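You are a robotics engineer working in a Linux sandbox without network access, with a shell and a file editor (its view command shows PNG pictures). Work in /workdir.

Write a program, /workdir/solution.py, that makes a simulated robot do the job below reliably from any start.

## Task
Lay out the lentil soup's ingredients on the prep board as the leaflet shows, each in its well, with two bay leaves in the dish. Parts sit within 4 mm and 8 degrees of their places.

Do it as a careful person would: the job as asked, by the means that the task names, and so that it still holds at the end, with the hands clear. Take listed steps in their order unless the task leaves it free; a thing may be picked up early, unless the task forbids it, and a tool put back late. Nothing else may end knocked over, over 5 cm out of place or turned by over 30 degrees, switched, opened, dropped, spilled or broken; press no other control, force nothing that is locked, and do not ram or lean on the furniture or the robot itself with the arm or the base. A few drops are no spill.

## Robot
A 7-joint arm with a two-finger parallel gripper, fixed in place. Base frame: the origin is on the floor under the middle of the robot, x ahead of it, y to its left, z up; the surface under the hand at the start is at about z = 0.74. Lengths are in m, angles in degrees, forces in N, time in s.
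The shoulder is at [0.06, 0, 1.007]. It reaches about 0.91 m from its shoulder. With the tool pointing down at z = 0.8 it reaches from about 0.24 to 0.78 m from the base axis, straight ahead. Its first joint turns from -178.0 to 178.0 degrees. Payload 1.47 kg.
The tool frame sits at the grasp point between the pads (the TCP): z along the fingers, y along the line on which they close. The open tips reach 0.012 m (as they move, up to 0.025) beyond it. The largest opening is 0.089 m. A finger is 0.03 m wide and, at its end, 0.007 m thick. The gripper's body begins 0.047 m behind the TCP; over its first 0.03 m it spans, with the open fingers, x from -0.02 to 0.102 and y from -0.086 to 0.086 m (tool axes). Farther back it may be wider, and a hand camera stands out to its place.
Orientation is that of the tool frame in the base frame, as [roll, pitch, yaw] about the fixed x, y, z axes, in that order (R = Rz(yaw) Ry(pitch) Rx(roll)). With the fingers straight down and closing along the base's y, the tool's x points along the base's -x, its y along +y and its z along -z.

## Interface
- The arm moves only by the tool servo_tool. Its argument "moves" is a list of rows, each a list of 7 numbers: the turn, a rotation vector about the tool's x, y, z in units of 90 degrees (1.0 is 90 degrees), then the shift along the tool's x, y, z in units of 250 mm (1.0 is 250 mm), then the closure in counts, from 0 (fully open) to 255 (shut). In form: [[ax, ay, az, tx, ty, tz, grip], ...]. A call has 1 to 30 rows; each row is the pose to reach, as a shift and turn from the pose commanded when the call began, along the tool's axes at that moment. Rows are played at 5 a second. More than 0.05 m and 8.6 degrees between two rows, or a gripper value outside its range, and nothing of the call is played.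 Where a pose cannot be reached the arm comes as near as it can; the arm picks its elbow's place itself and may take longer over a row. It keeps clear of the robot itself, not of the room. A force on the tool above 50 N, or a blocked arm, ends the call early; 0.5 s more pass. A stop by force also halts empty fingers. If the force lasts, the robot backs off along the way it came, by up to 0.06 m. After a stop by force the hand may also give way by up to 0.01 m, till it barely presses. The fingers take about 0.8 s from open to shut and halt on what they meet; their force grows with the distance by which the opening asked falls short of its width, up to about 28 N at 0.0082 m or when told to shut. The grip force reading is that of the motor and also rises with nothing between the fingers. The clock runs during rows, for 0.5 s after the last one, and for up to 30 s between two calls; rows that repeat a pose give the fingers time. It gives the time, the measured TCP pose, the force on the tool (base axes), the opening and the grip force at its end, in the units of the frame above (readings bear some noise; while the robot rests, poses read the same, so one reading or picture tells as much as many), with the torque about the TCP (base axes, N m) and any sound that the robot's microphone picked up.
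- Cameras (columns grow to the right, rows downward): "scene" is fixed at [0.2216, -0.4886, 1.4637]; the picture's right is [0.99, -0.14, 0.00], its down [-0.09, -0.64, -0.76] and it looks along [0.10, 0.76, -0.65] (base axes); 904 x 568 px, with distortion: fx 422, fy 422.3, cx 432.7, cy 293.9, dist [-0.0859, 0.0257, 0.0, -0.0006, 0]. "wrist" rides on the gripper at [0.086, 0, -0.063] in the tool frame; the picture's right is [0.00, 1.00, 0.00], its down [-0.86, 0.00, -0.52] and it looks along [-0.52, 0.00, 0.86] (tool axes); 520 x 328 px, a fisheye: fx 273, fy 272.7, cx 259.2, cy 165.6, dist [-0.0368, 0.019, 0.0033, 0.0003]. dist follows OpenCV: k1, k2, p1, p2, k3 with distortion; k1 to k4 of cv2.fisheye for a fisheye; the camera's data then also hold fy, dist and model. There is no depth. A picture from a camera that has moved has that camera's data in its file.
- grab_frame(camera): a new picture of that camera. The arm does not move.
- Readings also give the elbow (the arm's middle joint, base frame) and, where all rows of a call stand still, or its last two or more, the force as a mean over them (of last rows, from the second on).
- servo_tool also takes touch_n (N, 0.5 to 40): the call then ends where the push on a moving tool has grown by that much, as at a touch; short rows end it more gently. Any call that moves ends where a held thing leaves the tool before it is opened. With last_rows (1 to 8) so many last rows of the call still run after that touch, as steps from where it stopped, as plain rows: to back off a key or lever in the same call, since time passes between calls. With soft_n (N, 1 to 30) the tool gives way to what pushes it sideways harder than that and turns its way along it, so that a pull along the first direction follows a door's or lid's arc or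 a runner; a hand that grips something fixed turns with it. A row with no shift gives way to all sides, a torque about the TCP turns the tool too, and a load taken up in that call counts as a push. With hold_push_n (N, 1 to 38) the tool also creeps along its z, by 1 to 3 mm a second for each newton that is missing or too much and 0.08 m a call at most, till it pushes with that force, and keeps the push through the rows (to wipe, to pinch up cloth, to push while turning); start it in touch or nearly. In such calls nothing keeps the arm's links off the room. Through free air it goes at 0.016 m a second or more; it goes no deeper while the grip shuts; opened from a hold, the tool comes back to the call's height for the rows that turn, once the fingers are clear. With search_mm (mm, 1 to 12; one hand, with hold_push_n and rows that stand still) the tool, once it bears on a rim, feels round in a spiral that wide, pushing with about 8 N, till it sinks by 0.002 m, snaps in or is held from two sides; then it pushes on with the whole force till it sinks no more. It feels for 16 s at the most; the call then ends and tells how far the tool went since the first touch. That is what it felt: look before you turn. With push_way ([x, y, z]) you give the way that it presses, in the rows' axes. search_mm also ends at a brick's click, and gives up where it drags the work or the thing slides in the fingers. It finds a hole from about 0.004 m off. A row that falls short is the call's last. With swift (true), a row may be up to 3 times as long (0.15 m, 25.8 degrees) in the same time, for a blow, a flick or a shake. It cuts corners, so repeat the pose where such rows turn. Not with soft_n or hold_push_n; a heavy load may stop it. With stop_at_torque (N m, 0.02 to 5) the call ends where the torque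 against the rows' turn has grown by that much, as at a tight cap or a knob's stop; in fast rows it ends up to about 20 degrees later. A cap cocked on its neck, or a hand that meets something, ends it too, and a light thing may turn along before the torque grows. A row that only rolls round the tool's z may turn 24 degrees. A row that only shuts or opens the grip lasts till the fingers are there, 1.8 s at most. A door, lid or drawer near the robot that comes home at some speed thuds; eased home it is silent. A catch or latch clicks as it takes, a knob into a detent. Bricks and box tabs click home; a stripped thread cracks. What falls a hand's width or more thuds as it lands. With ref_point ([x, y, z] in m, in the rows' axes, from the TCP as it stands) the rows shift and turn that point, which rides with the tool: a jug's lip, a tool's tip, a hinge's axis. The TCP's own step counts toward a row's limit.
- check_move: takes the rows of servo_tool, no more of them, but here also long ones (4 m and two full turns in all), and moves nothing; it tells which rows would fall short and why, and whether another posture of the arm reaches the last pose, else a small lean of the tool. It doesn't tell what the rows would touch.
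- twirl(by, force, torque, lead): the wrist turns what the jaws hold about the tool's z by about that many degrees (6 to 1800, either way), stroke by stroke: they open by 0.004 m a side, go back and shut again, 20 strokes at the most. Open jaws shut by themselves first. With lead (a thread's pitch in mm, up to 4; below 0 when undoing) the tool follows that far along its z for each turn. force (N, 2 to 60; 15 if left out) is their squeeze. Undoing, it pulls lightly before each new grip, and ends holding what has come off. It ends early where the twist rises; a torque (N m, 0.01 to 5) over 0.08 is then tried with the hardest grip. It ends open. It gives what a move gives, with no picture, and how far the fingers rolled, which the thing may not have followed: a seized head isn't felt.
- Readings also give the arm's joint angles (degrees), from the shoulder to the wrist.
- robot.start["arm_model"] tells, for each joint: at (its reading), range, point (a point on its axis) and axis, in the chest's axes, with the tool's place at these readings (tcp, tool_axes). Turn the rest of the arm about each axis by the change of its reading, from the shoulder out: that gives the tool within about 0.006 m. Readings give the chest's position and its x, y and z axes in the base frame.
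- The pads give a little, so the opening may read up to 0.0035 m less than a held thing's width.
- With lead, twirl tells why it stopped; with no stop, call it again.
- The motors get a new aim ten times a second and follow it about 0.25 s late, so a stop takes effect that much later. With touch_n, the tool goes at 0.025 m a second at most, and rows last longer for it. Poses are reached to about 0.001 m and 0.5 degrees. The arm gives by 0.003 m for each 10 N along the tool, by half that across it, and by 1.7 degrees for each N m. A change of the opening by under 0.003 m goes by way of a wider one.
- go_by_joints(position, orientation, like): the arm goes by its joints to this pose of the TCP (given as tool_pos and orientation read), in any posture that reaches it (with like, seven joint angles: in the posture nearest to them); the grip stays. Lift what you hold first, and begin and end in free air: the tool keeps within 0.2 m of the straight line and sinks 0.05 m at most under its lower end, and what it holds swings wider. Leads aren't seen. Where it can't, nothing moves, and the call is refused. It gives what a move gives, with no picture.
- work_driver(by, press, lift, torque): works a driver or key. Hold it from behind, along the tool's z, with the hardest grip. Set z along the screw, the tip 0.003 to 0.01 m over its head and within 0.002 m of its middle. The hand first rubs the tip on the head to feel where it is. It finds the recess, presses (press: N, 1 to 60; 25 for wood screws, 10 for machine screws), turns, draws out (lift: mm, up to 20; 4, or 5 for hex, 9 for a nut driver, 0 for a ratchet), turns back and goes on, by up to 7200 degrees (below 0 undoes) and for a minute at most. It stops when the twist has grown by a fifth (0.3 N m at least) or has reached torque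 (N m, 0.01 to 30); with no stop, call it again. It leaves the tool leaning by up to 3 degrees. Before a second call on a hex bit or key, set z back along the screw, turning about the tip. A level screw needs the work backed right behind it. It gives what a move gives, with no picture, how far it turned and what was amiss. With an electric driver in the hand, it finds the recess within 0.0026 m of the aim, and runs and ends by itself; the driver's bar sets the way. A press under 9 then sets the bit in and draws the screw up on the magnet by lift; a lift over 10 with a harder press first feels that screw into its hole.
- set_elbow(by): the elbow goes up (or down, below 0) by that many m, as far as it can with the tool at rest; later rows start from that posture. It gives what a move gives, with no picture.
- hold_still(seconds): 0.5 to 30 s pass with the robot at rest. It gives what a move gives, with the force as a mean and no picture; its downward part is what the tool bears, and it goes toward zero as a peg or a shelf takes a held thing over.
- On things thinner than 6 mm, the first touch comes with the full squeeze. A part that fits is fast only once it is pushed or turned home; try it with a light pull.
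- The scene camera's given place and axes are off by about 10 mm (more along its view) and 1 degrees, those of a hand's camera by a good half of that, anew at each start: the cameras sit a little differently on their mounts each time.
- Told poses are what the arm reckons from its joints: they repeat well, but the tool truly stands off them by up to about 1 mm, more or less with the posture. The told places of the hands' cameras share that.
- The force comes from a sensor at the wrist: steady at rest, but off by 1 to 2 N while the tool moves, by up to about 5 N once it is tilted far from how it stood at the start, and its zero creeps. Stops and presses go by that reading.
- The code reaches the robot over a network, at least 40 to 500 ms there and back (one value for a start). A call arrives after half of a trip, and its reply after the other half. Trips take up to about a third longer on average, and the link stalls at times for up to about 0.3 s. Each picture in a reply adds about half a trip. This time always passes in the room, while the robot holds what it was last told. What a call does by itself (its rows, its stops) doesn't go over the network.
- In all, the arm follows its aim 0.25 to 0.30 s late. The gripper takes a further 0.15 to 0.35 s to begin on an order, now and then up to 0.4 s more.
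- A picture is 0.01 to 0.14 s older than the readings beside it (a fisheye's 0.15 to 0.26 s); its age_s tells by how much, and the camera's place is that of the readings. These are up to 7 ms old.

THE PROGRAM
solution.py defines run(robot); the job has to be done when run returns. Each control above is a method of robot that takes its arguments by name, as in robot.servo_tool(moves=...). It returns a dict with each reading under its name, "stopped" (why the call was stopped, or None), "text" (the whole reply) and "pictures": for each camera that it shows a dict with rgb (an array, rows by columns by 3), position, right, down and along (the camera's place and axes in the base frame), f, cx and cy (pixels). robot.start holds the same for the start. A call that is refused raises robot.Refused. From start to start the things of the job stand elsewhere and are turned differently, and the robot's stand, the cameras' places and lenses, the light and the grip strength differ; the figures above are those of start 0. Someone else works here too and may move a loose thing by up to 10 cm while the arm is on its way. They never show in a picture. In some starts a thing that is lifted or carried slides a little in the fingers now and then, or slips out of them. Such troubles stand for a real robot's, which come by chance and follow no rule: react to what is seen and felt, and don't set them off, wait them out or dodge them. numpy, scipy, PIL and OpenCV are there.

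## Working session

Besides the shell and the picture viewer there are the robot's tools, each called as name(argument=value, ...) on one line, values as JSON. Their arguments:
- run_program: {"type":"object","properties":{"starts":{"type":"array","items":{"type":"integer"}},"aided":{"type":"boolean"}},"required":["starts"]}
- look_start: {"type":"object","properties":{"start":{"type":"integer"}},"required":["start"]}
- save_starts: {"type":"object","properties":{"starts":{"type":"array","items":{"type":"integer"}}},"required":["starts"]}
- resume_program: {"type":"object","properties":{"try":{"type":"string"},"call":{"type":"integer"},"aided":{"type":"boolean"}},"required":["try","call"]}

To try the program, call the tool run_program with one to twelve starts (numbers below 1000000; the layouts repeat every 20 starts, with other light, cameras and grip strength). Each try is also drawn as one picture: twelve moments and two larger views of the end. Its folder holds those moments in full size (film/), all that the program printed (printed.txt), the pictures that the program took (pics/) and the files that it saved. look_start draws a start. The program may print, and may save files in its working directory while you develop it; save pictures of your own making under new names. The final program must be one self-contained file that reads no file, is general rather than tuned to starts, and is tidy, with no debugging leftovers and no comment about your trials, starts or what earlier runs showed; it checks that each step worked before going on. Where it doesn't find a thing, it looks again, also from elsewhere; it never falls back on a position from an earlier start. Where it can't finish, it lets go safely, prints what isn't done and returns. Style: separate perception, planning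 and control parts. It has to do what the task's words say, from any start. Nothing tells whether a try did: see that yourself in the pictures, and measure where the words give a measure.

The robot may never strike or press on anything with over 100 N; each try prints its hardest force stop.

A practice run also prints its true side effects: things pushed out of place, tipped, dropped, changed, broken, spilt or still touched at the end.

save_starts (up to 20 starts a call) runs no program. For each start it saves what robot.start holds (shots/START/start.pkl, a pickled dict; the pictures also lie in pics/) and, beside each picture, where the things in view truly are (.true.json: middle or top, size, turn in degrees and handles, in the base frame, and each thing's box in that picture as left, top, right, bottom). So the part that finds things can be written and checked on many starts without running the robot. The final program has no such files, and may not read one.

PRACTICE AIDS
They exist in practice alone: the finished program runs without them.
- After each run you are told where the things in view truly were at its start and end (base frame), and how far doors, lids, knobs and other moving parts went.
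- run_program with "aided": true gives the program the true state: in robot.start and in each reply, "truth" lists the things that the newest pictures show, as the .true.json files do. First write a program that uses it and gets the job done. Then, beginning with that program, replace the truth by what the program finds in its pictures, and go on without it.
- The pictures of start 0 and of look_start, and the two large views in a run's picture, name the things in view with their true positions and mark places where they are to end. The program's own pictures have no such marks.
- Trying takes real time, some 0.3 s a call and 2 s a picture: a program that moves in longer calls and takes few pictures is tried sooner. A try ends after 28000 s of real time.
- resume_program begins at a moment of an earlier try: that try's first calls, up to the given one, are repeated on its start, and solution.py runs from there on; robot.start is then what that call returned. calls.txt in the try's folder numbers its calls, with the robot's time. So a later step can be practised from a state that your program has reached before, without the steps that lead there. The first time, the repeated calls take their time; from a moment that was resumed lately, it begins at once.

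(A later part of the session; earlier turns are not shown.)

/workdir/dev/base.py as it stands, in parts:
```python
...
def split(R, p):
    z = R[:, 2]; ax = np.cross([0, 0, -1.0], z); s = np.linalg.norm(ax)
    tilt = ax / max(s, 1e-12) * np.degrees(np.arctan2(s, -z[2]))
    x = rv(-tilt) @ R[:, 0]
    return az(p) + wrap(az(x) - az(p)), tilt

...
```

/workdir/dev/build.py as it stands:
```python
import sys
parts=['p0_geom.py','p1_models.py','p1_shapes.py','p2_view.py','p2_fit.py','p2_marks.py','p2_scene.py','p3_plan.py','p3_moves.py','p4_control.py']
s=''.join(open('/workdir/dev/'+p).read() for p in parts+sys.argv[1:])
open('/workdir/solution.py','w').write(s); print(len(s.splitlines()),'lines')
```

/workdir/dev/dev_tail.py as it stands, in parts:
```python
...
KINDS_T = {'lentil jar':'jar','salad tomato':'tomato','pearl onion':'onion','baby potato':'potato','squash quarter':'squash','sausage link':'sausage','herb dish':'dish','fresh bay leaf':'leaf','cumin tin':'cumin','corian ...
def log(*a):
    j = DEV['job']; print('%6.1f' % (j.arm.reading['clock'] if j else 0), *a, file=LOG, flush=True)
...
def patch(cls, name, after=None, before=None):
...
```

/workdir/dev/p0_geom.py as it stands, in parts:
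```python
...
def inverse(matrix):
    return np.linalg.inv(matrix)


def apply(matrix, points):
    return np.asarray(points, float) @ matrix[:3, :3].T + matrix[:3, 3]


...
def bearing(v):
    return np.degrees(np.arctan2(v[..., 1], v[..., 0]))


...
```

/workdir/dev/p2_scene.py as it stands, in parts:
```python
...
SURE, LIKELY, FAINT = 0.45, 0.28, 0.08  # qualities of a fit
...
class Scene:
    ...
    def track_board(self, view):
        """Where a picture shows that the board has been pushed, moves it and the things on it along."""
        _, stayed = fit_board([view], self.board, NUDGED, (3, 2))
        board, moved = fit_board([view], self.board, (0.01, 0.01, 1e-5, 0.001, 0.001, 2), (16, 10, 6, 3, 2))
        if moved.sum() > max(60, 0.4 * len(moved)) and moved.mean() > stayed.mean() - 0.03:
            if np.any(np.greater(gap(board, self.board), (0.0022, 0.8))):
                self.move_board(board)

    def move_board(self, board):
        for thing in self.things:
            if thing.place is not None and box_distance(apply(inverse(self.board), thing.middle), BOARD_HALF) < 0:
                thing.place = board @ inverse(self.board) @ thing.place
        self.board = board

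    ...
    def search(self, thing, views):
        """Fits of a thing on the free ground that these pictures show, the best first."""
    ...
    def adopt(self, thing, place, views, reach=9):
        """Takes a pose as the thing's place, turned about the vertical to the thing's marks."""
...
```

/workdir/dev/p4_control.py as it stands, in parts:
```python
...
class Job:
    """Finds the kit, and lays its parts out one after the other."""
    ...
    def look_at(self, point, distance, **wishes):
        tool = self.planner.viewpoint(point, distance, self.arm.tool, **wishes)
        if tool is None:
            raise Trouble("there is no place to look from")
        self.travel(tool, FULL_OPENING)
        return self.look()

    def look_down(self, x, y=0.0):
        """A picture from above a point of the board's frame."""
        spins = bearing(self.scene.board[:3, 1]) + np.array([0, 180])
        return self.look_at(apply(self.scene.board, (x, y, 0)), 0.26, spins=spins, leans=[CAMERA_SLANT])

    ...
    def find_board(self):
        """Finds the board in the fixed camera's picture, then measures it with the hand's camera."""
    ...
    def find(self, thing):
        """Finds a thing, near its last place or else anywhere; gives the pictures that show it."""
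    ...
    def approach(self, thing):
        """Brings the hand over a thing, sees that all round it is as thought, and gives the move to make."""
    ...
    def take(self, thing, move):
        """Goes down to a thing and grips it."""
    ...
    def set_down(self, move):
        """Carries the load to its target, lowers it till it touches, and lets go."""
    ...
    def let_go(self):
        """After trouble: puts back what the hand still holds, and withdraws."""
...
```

```bash
cd /workdir/dev && cat dev_tail.py summ.py lib.py t14.py x1.py
```

```text
# ---- development logging ----
import pickle, traceback, time
LOG = open('log.txt', 'w'); PICS = []; DEV = {'job': None, 'truth': {}, 'tag': '', 'cur': None}
KINDS_T = {'lentil jar':'jar','salad tomato':'tomato','pearl onion':'onion','baby potato':'potato','squash quarter':'squash','sausage link':'sausage','herb dish':'dish','fresh bay leaf':'leaf','cumin tin':'cumin','coriander tin':'coriander','oregano tin':'oregano','paprika tin':'paprika'}
def log(*a):
    j = DEV['job']; print('%6.1f' % (j.arm.reading['clock'] if j else 0), *a, file=LOG, flush=True)
def rel(P):
    Q = inverse(DEV['job'].scene.board) @ P
    return '(%.1f %.1f %.1f y%.0f t%.0f)' % (*Q[:3, 3] * 1000, bearing(Q[:3, 0]), angle_between(Q[:3, 2], EZ))
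def true_of(thing, near):
    ts = [t for t in DEV['truth'] if KINDS_T.get(t['name']) == thing.kind]
    if not ts: return ''
    t = min(ts, key=lambda t: np.linalg.norm(near - t['centre'])); B = DEV['job'].scene.board
    c = np.array(t['centre']) - EZ * .0045 * (thing.kind == 'onion')
    return 'TRUE(%.1f %.1f %.1f y%.0f t%.0f)' % (*apply(inverse(B), c) * 1000, wrap(t['yaw'] - bearing(B[:3, 0])), t['tilt'])
def patch(cls, name, after=None, before=None):
    f = getattr(cls, name)
    def g(self, *a, **k):
        if before: before(self, *a, **k)
        old = DEV['tag']
        if cls is Job and name != 'look': DEV['tag'] = name
        try: r = f(self, *a, **k)
        except Trouble as t:
            if not getattr(t, 'seen', 0): t.seen = 1; log('TROUBLE in', name, t)
            raise
        finally: DEV['tag'] = old
        if after: after(self, r, *a, **k)
        return r
    setattr(cls, name, g)
def _picture(self, camera):
    f = self.robot.grab_frame(camera=camera); DEV['truth'] = f.get('truth') or []
    j = DEV['job']; p = f['pictures'][camera]
    if camera == 'wrist':
        PICS.append(dict(tag=DEV['tag'], pic={**p, 'rgb': cv2.imencode('.png', p['rgb'])[1]}, tool=self.tool, width=self.width, truth=DEV['truth'], cur=DEV['cur'], clock=self.reading['clock'],
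                         places={t.name: t.place for t in j.scene.things}, load=j.load and j.load.grip))
    return p
Arm.picture = _picture
def _play(self, r, tools, **k):
    o = self.reading
    if r and ('as was asked' not in r or k.get('touch_n') != 3) or o.get('heard'): log('    stop:', r and r[:70], o.get('heard'), k, 'F', o['wrist_force'])
    if 'search_mm' in k: log('    search:', o['text'][-300:].replace('\n', ' | '))
patch(Arm, 'play', _play)
patch(Arm, 'feel', lambda s, r, *a: log('    feel short %.1f' % (r * 1000), 'F', s.reading['wrist_force'], 'w', s.width))
patch(Arm, 'go_exactly', lambda s, r, T: gap(s.tool, T)[0] > .0007 and log('    residual', gap(s.tool, T)))
patch(Arm, 'grip', lambda s, r, w: log('    grip %.1f -> %.1f' % (w * 1000, s.width * 1000), s.reading['grip_force'], 'N'))
_examine = Scene.examine
def examine(s, thing, views, needed=LIKELY):
    got = []
    ff, fr = s.fit_freely, s.fit_at_rest
    s.fit_freely = lambda *a: (got.append(ff(*a)), got[-1])[1]
    s.fit_at_rest = lambda *a: (got.append(fr(*a)), got[-1])[1]
    r = _examine(s, thing, views, needed); del s.fit_freely, s.fit_at_rest
    log('    examine #%d' % (len(PICS) - 1), thing.name, [round(float(f.quality), 2) for f in got], rel(thing.place) if r else 'NO ' + rel(best_fit(got).place), true_of(thing, thing.middle))
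    return r
Scene.examine = examine
_follow = Scene.follow
def follow(s, thing, view):
    got = []; fr = s.fit_at_rest
    s.fit_at_rest = lambda *a: (got.append(fr(*a)), got[-1])[1]
    r = _follow(s, thing, view); del s.fit_at_rest
    log('    follow #%d' % (len(PICS) - 1), thing.name, '%.2f' % got[0].quality, rel(thing.place) if r else 'NO ' + rel(got[0].place), true_of(thing, thing.middle))
    return r
Scene.follow = follow
patch(Scene, 'search', lambda s, r, thing, views: log('    search #%d' % (len(PICS) - 1), thing.name, [round(float(f.quality), 2) for f in r[:3]], rel(r[0].place) if r else '', true_of(thing, r[0].place[:3, 3]) if r else ''))
patch(Scene, 'search_rack', lambda s, r, thing, views: log('    rack #%d' % (len(PICS) - 1), thing.name, rel(thing.place) + true_of(thing, thing.middle) if r else 'NO'))
def _inhand(s, r, thing, view, tool, grip):
    d = r.place @ inverse(grip)
    log('    inhand #%d q%.2f' % (len(PICS) - 1, r.quality), np.round((r.place[:3, 3] - grip[:3, 3]) * 1000, 1), np.round(turn_vector(d[:3, :3])), rel(tool @ r.place), true_of(thing, tool[:3, 3]))
patch(Scene, 'in_hand', _inhand)
patch(Scene, 'calibrate', lambda s, r, v: log('board', np.round(s.board[:3, 3], 4), round(bearing(s.board[:3, 0]), 2), 'cam', np.round(s.camera.error * [1e3, 1e3, 1e3, 1, 1, 1], 2), s.camera.grey, r))
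patch(Scene, 'board_in', lambda s, r, v: np.linalg.norm(r[:3, 3] - s.board[:3, 3]) > .0006 and log('    local board', rel(r)))
patch(Scene, 'gone', lambda s, r, *a: r and log('    GONE', [t.name for t in r]))
def _move(s, r, thing, tool):
    if r is None: return log('    NO PLAN')
    drop = s.scene.board @ r.target @ inverse(r.grip); tip = apply(inverse(r.grip), EZ * tip_reach(r.hold.width * MM))
    log('    plan lean %.0f/%.0f roll %.0f/%.0f tip %.1f spare %.3f' % (angle_between(r.pick[:3, 2], -EZ), angle_between(drop[:3, 2], -EZ), wrist_roll(r.pick), wrist_roll(drop), (tip[2] - thing.shape.low[2]) * 1000, s.reach.spare(r.pick)), 'target', rel(s.scene.board @ r.target))
patch(Planner, 'move', _move)
def _start(s, thing): DEV['cur'] = thing.name; log('==', thing.name)
patch(Job, 'lay_out', lambda s, r, thing: log('  done' if r is None else '  FAILED ' + r), _start)
patch(Job, 'sits', lambda s, r, thing, views: log('    sits', r, np.round(np.multiply(s.scene.misfit(thing, s.scene.board), (1000, 1)), 1)))
for _n in ('find', 'survey', 'approach', 'take', 'aim', 'set_down', 'let_go', 'find_leaves', 'find_board', 'carry'): patch(Job, _n)
_init = Job.__init__
def _jinit(self, robot): _init(self, robot); DEV['job'] = self
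Job.__init__ = _jinit
_run = run
def run(robot):
    try: globals().get('experiment', _run)(robot)
    except Exception: log(traceback.format_exc()); print(traceback.format_exc()[-600:])
    j = DEV['job']
    for t in DEV['truth']:
        if t['name'] in KINDS_T: log('END', t['name'], np.round(apply(inverse(j.scene.board), t['centre']) * 1000, 1), round(wrap(t['yaw'] - bearing(j.scene.board[:3, 0]))), t['tilt'])
    pickle.dump(dict(pics=PICS, board=j.scene.board, error=j.scene.camera.error, grey=j.scene.camera.grey), open('log.pkl', 'wb'))

def _go(self, *stations, **k):
    try: return _go0(self, *stations, **k)
    except Trouble as t:
        if 'fell short' in str(t): log('    SHORT', np.round(stations[-1][:3, 3], 3), np.round(turn_vector(stations[-1][:3, :3] @ FINGERS_DOWN)), 'gap', np.round(gap(self.tool, stations[-1]), 3), self.reading['joint angles'], self.reading['text'][:300].replace('\n', ' | '))
        raise
_go0 = Arm.go; Arm.go = _go
patch(Scene, 'move_board', before=lambda s, b: log('    BOARD MOVED', rel(b)))
from lib import *
import re
for d in sorted(glob.glob(f'/workdir/runs/{sys.argv[1]}_*'),key=lambda d:int(d.split('start')[-1])):
    L=open(d+'/log.txt').read().splitlines();cur='';ev=[];n=collections.Counter()
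    for l in L:
        if ' == ' in l: cur=l.split('== ')[1]
        elif 'TROUBLE' in l: ev.append(cur+':'+l.split('TROUBLE in ')[1].replace('stopped in row','').split(';')[0][:44])
        elif 'GONE' in l or 'Error' in l or 'NO PLAN' in l: ev.append(cur+':'+l[7:].strip()[:40])
        elif 'search:' in l: ev.append(cur+':wriggle')
        elif ' grip ' in l and cur and float(l.split()[2])in(0,47.2,46.2,38.5,35.2,25.2): n[cur]+=1
    bad=[]
    try:
        r=Run(os.path.basename(d));T=r.pics[-1]['truth'];b=[t for t in T if t['name']=='prep board'][0];B=pose(np.array(b['centre'])+EZ*.01,yaw=b['yaw']);worst=[0,0]
        if abs(wrap(b['yaw']-bearing(r.board[:3,0])))<1: B[:3,:3]=r.board[:3,:3]
        for t in Scene().parts:
            g=B@t.goal;x=r.true(len(r.pics)-1,t.kind,g[:3,3])
            if x is None: bad.append(t.name+' unseen');continue
            e=np.linalg.norm((x['centre']-g[:3,3])[:2])*1000;y=0 if t.is_round else wrap(x['yaw']-bearing(B[:3,0]));ti=x['tilt']-5*(t.kind=='potato')-3*(t.kind=='leaf')
            worst=[max(worst[0],e),max(worst[1],abs(y),abs(ti))]
            if e>2.8 or abs(y)>5 or abs(ti)>4: bad.append('%s %.1fmm y%.0f t%d'%(t.name,e,y,x['tilt']))
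    except Exception as x: bad.append(repr(x)[:50]);worst=[0,0]
    c=collections.Counter(ev)
    print(d.split('/')[-1],L[-1].split()[0],'worst %.1f %.0f'%tuple(worst),bad,'| regrips',{k:v for k,v in n.items() if v>1},'|','; '.join(f'{k}'+(f' x{v}' if v>1 else '') for k,v in c.items())[:int(sys.argv[2]) if len(sys.argv)>2 else 420])
from scipy import ndimage
from scipy.interpolate import CubicSpline
import contextlib,functools,collections,itertools,pickle,glob,time,sys,json,os
for _f in ['p0_geom.py','p1_models.py','p1_shapes.py','p2_view.py','p2_fit.py','p2_marks.py','p2_scene.py','p3_plan.py','p3_moves.py','p4_control.py']: exec(compile(open('/workdir/dev/'+_f).read(),_f,'exec'))
np.set_printoptions(suppress=True,precision=4,linewidth=200)
LOGS=sorted(glob.glob('/workdir/runs/009*/log.pkl')+glob.glob('/workdir/runs/010*/log.pkl'))
def load(f): return pickle.load(open(f,'rb'))
def toolof(l): return tool_pose({'tool_pos':l[2],'orientation':l[3]})
def tile(ims,n,f='a'):
    ims=list(ims)
    while len(ims)%n: ims.append(ims[0]*0)
    cv2.imwrite(f'/workdir/v/{f}.png',np.vstack([np.hstack(ims[i:i+n]) for i in range(0,len(ims),n)]))
def viewof(l,E):
    v=View(l[1],E); v.mask_hand(toolof(l),l[5] if len(l)>5 else .0888); return v
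KIND={'lentil jar':'jar','salad tomato':'tomato','pearl onion':'onion','baby potato':'potato','squash quarter':'squash','sausage link':'sausage','herb dish':'dish','fresh bay leaf':'leaf','cumin tin':'cumin','coriander tin':'coriander','oregano tin':'oregano','paprika tin':'paprika'}
def truepose(t,B):
    k=KIND[t['name']];c=np.array(t['centre'],float)
    if k=='onion': c[2]-=.0045
    if k=='leaf' and t['tilt']>60: return pose(c,B[:3,:3]@turn(EY*-t['tilt']))
    return pose(c,yaw=t['yaw'])
def crop(v,pix,ok,n=220,text=''):
    c=(pix.min(0)+pix.max(0))/2;s=n/(np.ptp(pix,axis=0).max()*1.25+6)
    im=cv2.warpAffine(v.rgb,np.array([[s,0,n/2-s*c[0]],[0,s,n/2-s*c[1]]]),(n,n),flags=cv2.INTER_CUBIC);im=(np.clip(im/230,0,1)**.8*255).astype(np.uint8)[:,:,::-1].copy()
    for p,o in zip((pix-c)*s+n/2,ok): cv2.circle(im,tuple(np.round(p).astype(int)),1,(0,255,0) if o else (255,0,255),-1)
    cv2.putText(im,text,(2,12),0,.4,(0,255,255))
    return im

def learn_grey(v,B):
    g=level_grid(np.zeros(3),(.22,.165),.004).reshape(-1,3);px=v.project(apply(B,g[box_distance(g,BOARD_HALF)>.015]-EZ*.02))
    v.camera.grey=np.median(sample(v.rgb,px)[sample(v.usable,px)>.99],0)
def hider(B):
    def hidden(p,eye):
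        q=apply(inverse(B),p[:,None]+unit(eye-p)[:,None]*np.array([.002,.004,.007,.011,.016,.024])[:,None])
        return np.any(q[...,2]<ground_height(q)-.001,1)
    return hidden
def dataset(f):
    L=load(f);B,E=load('/workdir/dev/cals.pkl')[f];learn_grey(viewof(L[0],E),B);return L,B,E
def show(sh,P,v,hid,text='',n=200):
    T=trace_shape(sh,P,v,2,hid);px=np.vstack([t.pixels for t in T])
    return crop(v,px,np.concatenate([t.support() for t in T]),n,text) if len(px)>3 else np.zeros((n,n,3),np.uint8)

class Run:
    def __init__(s,name):
        s.d=load(f'/workdir/runs/{name}/log.pkl');s.pics=s.d['pics'];s.board=s.d['board'];s.cam=Camera();s.cam.error=s.d['error'];s.cam.grey=s.d['grey']
    def view(s,i):
        p=s.pics[i];v=View({**p['pic'],'rgb':cv2.imdecode(p['pic']['rgb'],1)},s.cam);v.mask_hand(p['tool'],p['width']);return v
    def scene(s,i):
        S=Scene();S.board=s.board;S.camera=s.cam
        for t in S.things: t.place=s.pics[i]['places'][t.name]
        return S
    def true(s,i,kind,near=None):
        p=s.pics[i];ts=[t for t in p['truth'] if KIND.get(t['name'])==kind]
        if not ts: return None
        return min(ts,key=lambda t:np.linalg.norm((p['tool'][:3,3] if near is None else near)-t['centre']))
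def named(S,n): return [t for t in S.things if t.name==n][0]
def bgr(v): return (np.clip(v.rgb/230,0,1)**.8*255).astype(np.uint8)[:,:,::-1].copy()
from lib import *
for s in map(int,sys.argv[1:]):
    r=Run(f'013_start{s}');out=[];t0=time.time();S=r.scene(3);b0=[x for x in r.pics[3]['truth'] if x['name']=='prep board'][0]
    for i,p in enumerate(r.pics[3:75],3):
        v=r.view(i);_,st=fit_board([v],S.board,NUDGED,(3,2));b,mv=fit_board([v],S.board,(0.01,0.01,1e-5,0.001,0.001,2),(16,10,6,3,2));old=S.board;S.track_board(v)
        bt=[x for x in p['truth'] if x['name']=='prep board']
        if S.board is not old: out.append('%d:%s %.1f° n%d %.2f/%.2f true%s'%(i,np.round((S.board[:3,3]-r.board[:3,3])[:2]*1000,1),gap(old,b)[1],len(mv),st.mean(),mv.mean(),np.round(np.subtract(bt[0]['centre'],b0['centre'])[:2]*1000) if bt else ''))
    print(s,'%.0fs'%(time.time()-t0),out)

import os
START = int(os.getcwd().split('start')[-1]) if 'start' in os.getcwd() else -1
def tr(robot, kind, reading=None):
    T = (reading or DEV['job'].arm.reading).get('truth') or DEV['truth']
    ts = [t for t in T if KINDS_T.get(t['name']) == kind]
    return ts[0] if ts else None
def experiment(robot):
    j = Job(robot); a = j.arm; S = j.scene; log('start', START, os.getcwd())
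    j.find_board(); v = j.look_down(-.32)
    for t in S.things:
        if t.kind in ('tomato', 'onion', 'potato', 'squash', 'sausage'): S.search(t, [v])
    th = {t.name: t for t in S.things}
    # arrival
    T0 = a.tool; rng = np.random.default_rng(1)
    for size in (.0003, .0006, .001, .002, .005) * 2:
        d = unit(rng.normal(size=3)) * size; before = a.tool; a.play([shifted(before, d)] * 3)
        log('step', np.round(d * 1000, 2), 'got', np.round((a.tool[:3, 3] - before[:3, 3]) * 1000, 2), round(gap(before, a.tool)[1], 2))
    for _ in range(3):
        before = a.tool; a.play([before] * 2); log('zero got', np.round((a.tool[:3, 3] - before[:3, 3]) * 1000, 2), round(gap(before, a.tool)[1], 2))
    # tomato
    t = th['tomato']; DEV['cur'] = 'tomato'; move, _ = j.approach(t); a.go(move.pick, step=.01)
    base = a.tool
    for ang in (0, 15, 30, 45, 60, 75, 90, 0):
        a.go(pose(base[:3, 3], turn(EZ * ang * -np.sign(wrist_roll(base))) @ base[:3, :3])); a.grip(.0478); log('tomato dir', round(wrap(bearing(a.tool[:3, 1]) - bearing(S.board[:3, 0]))), a.width, a.reading['grip_force'], tr(robot, 'tomato')['yaw']); a.grip(.066)
    a.grip(.0475 - .0006 * (START % 6)); log('tomato hard', a.width, a.reading['grip_force']); a.grip(.066); a.grip(.0478); log('tomato again', a.width, a.reading['grip_force']); j.release(.07)
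    # sausage
    t = th['sausage']; DEV['cur'] = 'sausage'; tilt = 0
    for trial in range(9):
        variant = (trial + START) % 4
        move, _ = j.approach(t); a.go(j.planner.hover(t, move)); a.go(move.pick, step=.01); a.grip(.0252)
        j.load = Load(t, move.grip); goal = S.board @ t.goal
        if tilt > 5: goal = goal @ pose([0, .0015, 0], turn(EX * 11))
        drop = goal @ inverse(move.grip)
        a.go(*j.planner.route(a.tool, shifted(drop, EZ * .016), .028, j.load), step=.02); a.go(shifted(drop, EZ * .008))
        a.feel(shifted(drop, -EZ * .002), 3, .0015); seq = []
        def note():
            x = tr(robot, 'sausage'); seq.append((x['tilt'], round(float(apply(inverse(S.board), x['centre'])[1] * 1000), 1)))
        j.look(); note(); y = goal[:3, 1]; w = a.width
        if tilt > 5: a.grip(w + .002); note()
        elif variant == 1: a.go(shifted(a.tool, EZ * .001)); note()
        elif variant == 2: a.grip(w + .0013); note()
        elif variant == 3: a.grip(w + .0013); note(); a.go(shifted(a.tool, -y * .0012)); note()
        if tilt <= 5: a.grip(.038); note()
        j.release(a.opening); t.place = S.board @ t.goal; j.look(); note()
        log('SAUSAGE variant', variant if tilt <= 5 else 'fix', seq); tilt = seq[-1][0]
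```

```bash
cd /workdir && ls runs | tr '\n' ' '; ls runs/013_start24; head -c 2500 runs/013_start24/log.txt; grep -n "== sausage" -A22 runs/013_start20/log.txt
```

```text
002_start8 003_start4 004_start4 005_start16 006_start2 007_start16 008_start0 009_start1 009_start10 009_start2 009_start3 009_start5 009_start7 010_start104 010_start106 010_start108 010_start109 010_start111 010_start112 010_start113 010_start114 010_start115 010_start117 010_start118 010_start119 011_start0 011_start2 011_start7 012_start0 012_start1 012_start2 012_start3 012_start4 012_start5 013_start20 013_start21 013_start22 013_start23 013_start24 013_start25 013_start26 013_start27 013_start28 013_start29 013_start30 013_start31 calls.txt
film
film.png
log.pkl
log.txt
pics
printed.txt
solution.py
  18.5 board [0.5274 0.2215 0.7721] -45.1 cam [ 0.14 -0.79 10.04 -0.16 -0.22 -0.29] [89.03516 86.13281 84.35156] True
  28.7     search #4 paprika [0.69, 0.11, 0.09] (319.8 25.4 -1.4 y-0 t0) 
  28.7     search #4 rack [0.64, 0.55, 0.54] (388.3 -114.4 -7.0 y-180 t0) 
  28.7     search #4 jar [0.75, 0.44, 0.3] (254.9 110.2 22.7 y-0 t0) TRUE(255.2 110.8 23.1 y0 t0)
  28.7     search #4 coriander [0.67, 0.21, 0.21] (344.7 115.4 -1.2 y0 t0) TRUE(345.0 115.9 -0.9 y0 t0)
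  28.7     search #4 cumin [0.67, 0.24, 0.07] (245.1 15.3 -1.2 y0 t0) TRUE(245.4 16.0 -1.0 y0 t0)
  28.7     search #4 oregano [0.55, 0.12, 0.07] (394.6 30.5 -1.2 y0 t0) TRUE(395.3 31.8 -1.0 y0 t0)
  28.7     search #4 tomato [0.77, 0.09, 0.05] (-294.7 4.4 1.4 y-0 t0) TRUE(-294.8 5.2 1.8 y0 t0)
  28.7     search #4 onion [0.86, 0.5, 0.34] (-390.0 99.0 1.1 y-0 t0) TRUE(-389.7 99.8 1.4 y20 t0)
  28.7     search #4 first potato [0.8, 0.71, 0.07] (-325.7 -112.4 -0.5 y72 t0) TRUE(-325.7 -110.8 -0.2 y70 t5)
  28.7     search #4 second potato [0.71, 0.08, 0.07] (-246.1 -87.2 -0.6 y-67 t0) TRUE(-245.1 -86.6 -0.2 y105 t5)
  28.7     search #4 squash [0.71, 0.51, 0.38] (-270.5 109.3 -0.2 y8 t0) TRUE(-270.2 110.6 -0.1 y8 t0)
  28.7     search #4 sausage [0.58, 0.06, 0.01] (-395.5 -71.2 -6.5 y86 t0) TRUE(-395.0 -69.9 -6.2 y86 t0)
  28.7     search #4 dish [0.86, 0.39, 0.34] (261.7 -99.8 -5.3 y0 t0) TRUE(262.6 -98.5 -6.1 y0 t0)
  64.9     examine #6 rack [0.62, 0.61, 0.62] (385.3 -114.2 -7.9 y180 t0) 
  64.9     rack #6 first leaf (369.7 -114.6 14.0 y-9 t80)TRUE(370.1 -113.9 14.9 y-5 t78)
  64.9     rack #6 second leaf (409.2 -114.1 13.6 y-13 t77)TRUE(410.4 -114.5 14.9 y-5 t78)
  64.9 == jar
  64.9     plan lean 16/16 roll 36/8 tip 45.6 spare 0.042 target (-135.0 82.0 31.0 y0 t0)
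  70.4     follow #7 jar 0.73 (254.9 110.1 21.6 y0 t0) TRUE(255.2 110.8 23.1 y0 t0)
  70.4     plan lean 16/16 roll 36/8 tip 45.6 spare 0.043 target (-135.0 82.0 31.0 y0 t0)
  79.0     feel short 0.3 F [0.4, 0.2, 0.0] w 0.0759
  79.0     inhand #8 q0.70 [ 1.1  0.2 -1.1] [ 0.  0. -1.] (254.9 110.7 22.7 y0 t0) TRUE(255.2 110.8 23.1 y0 t0)
  81.6     grip 0.0 -> 56.0 27.9 N
 100.4     inhand #9 q0.71 [ 1.8  0.2 -1.6] [-0. -1.  0.] (-134.6 83.5 59.7 y-0 t1) TRUE(-134.4 83.9 58.9 y0 t1)
 107.0     feel short 2.3 F [0.3, 0.2, -2.2] w 0.056
 108.7     grip 66.0 -> 66.5 0.0 N
 118.9     examine #11 jar [0.69, 0.69, 0.69] (-134.7 81.6 30.2 y-0 t0) TRUE(-134.4 82.5 30.9 y0 t0)
 118.9     sits True [0.9 0.3]
 118.9   done
 118.9 == coriander
 1140: 492.2 == sausage
141- 492.2     plan lean 0/0 roll -26/-76 tip 12.3 spare 0.249 target (-100.0 -82.0 1.8 y-0 t0)
142- 498.8     follow #52 sausage 0.65 (-395.4 -71.2 -5.9 y86 t1) TRUE(-396.0 -71.2 -5.3 y86 t0)
143- 498.8     plan lean 0/1 roll -25/-76 tip 12.4 spare 0.249 target (-100.0 -82.0 1.8 y-0 t0)
144- 502.8     residual (np.float64(0.000960832645876141), np.float64(0.11978138848646248))
145- 506.1     feel short 0.7 F [-0.1, 0.2, 0.2] w 0.0484
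146- 508.5     inhand #53 q0.62 [-0.7 -0.4  0.7] [-1. -0.  0.] (-395.4 -71.7 -6.3 y86 t2) TRUE(-396.0 -71.2 -5.3 y86 t0)
147- 510.0     grip 25.2 -> 27.1 4.4 N
148- 524.7     inhand #54 q0.68 [-0.1 -0.1  0.2] [-1. -0. -0.] (-100.6 -82.5 28.5 y-0 t1) TRUE(-99.7 -82.5 30.4 y0 t1)
149- 524.7     local board (-0.6 -0.6 -0.0 y0 t0)
150- 529.9     residual (np.float64(0.0009471079528218378), np.float64(0.32500420579585204))
151- 532.9     feel short 3.1 F [-0.2, 0.2, 0.4] w 0.0271
152- 534.3     grip 29.1 -> 29.3 0.1 N
153- 543.8     examine #56 sausage [0.81, 0.82, 0.82] (-101.1 -81.4 1.7 y-0 t0) TRUE(-101.1 -81.1 2.4 y0 t11)
154- 543.8     sits True [1.3 0.3]
155- 543.8   done
156- 543.8 == dish
157- 543.8     plan lean 18/18 roll 12/1 tip 16.0 spare 0.109 target (127.0 -70.0 2.5 y-0 t0)
158- 549.7     follow #57 dish 0.81 (262.8 -99.4 -5.7 y0 t0) TRUE(261.7 -99.3 -6.0 y0 t0)
159- 549.7     plan lean 17/18 roll 12/1 tip 16.0 spare 0.110 target (127.0 -70.0 2.5 y-0 t0)
160- 555.5     feel short 0.8 F [-0.3, -0.5, -0.5] w 0.026
161- 558.0     inhand #58 q0.49 [-0.7  0.1 -0. ] [0. 0. 0.] (262.3 -99.8 -5.9 y-0 t0) TRUE(261.7 -99.3 -6.0 y0 t0)
162- 559.6     grip 0.0 -> 6.0 27.6 N
```

View /workdir/start0/pics/000_scene.png

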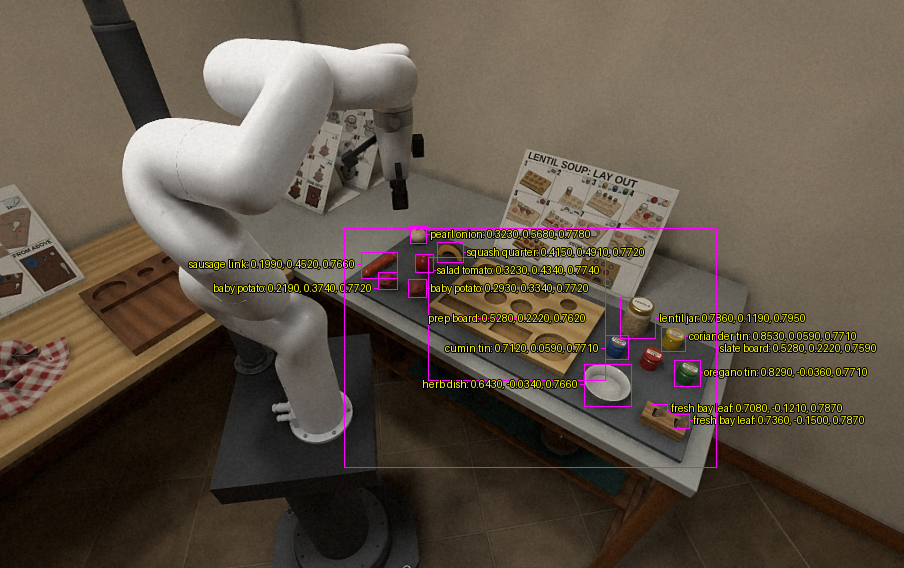

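```bash
cd /workdir/dev && python3 - <<'E'
s=open('p2_scene.py').read()
old=s[s.index("        if moved.sum() > max(60"):s.index("    def move_board")]
new='''        if moved.sum() > max(60, 0.4 * len(moved)) and moved.mean() > stayed.mean() + 0.15:
            self.move_board(board)

'''
s=s.replace(old,new); open('p2_scene.py','w').write(s)
E
cat > x2.py <<'E'

import os
START = int(os.getcwd().split('start')[-1]) if 'start' in os.getcwd() else -1
def tr(kind):
    T = DEV['job'].arm.reading.get('truth') or DEV['truth']
    ts = [t for t in T if KINDS_T.get(t['name']) == kind]
    return ts[0] if ts else None
def experiment(robot):
    j = Job(robot); a = j.arm; S = j.scene; log('start', START, os.getcwd())
    j.find_board(); v = j.look_down(-.32); th = {t.name: t for t in S.things}
    for t in S.things:
        if t.kind in ('tomato', 'onion', 'potato', 'squash', 'sausage'):
            f = S.search(t, [v])
            if f and f[0].quality > SURE: S.adopt(t, f[0].place, [v], 180)
    t = th['sausage']; DEV['cur'] = 'sausage'; tilt = 0; seq = []
    def note():
        x = tr('sausage')
        if x: seq.append((x['tilt'], round(float(apply(inverse(S.board), x['centre'])[1] * 1000), 1), round(float(apply(inverse(S.board), x['centre'])[2] * 1000), 1)))
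    patch(Arm, 'grip', lambda *a: note()); patch(Arm, 'feel', lambda *a: note()); patch(Job, 'release', lambda *a: note())
    for trial in range(10):
        angle = (0, 2, 4, 6, 8)[(trial + START) % 5]; del seq[:]
        try:
            move = j.approach(t); j.take(t, move); t.roll = angle + (11 if tilt > 8 else 0); j.set_down(move)
            y = bearing(S.board[:3, 1])
            for side in (0, 180): j.look_at(t.middle, .19, spins=[y + side], leans=[-14], without=t)
            x = [x for x in DEV['truth'] if x['name'] == 'sausage link'][0]
            log('SAUSAGE trial', trial, 'angle', angle, 'from', tilt, 'pic', len(PICS) - 2, 'end', x['tilt'], seq[1:], x if trial == 0 else ''); tilt = x['tilt']
        except Trouble as e:
            log('SAUSAGE trouble', e); j.let_go()
            with contextlib.suppress(Trouble): j.find(t)
E
python3 build.py dev_tail.py x2.py
```

```text
1746 lines
```

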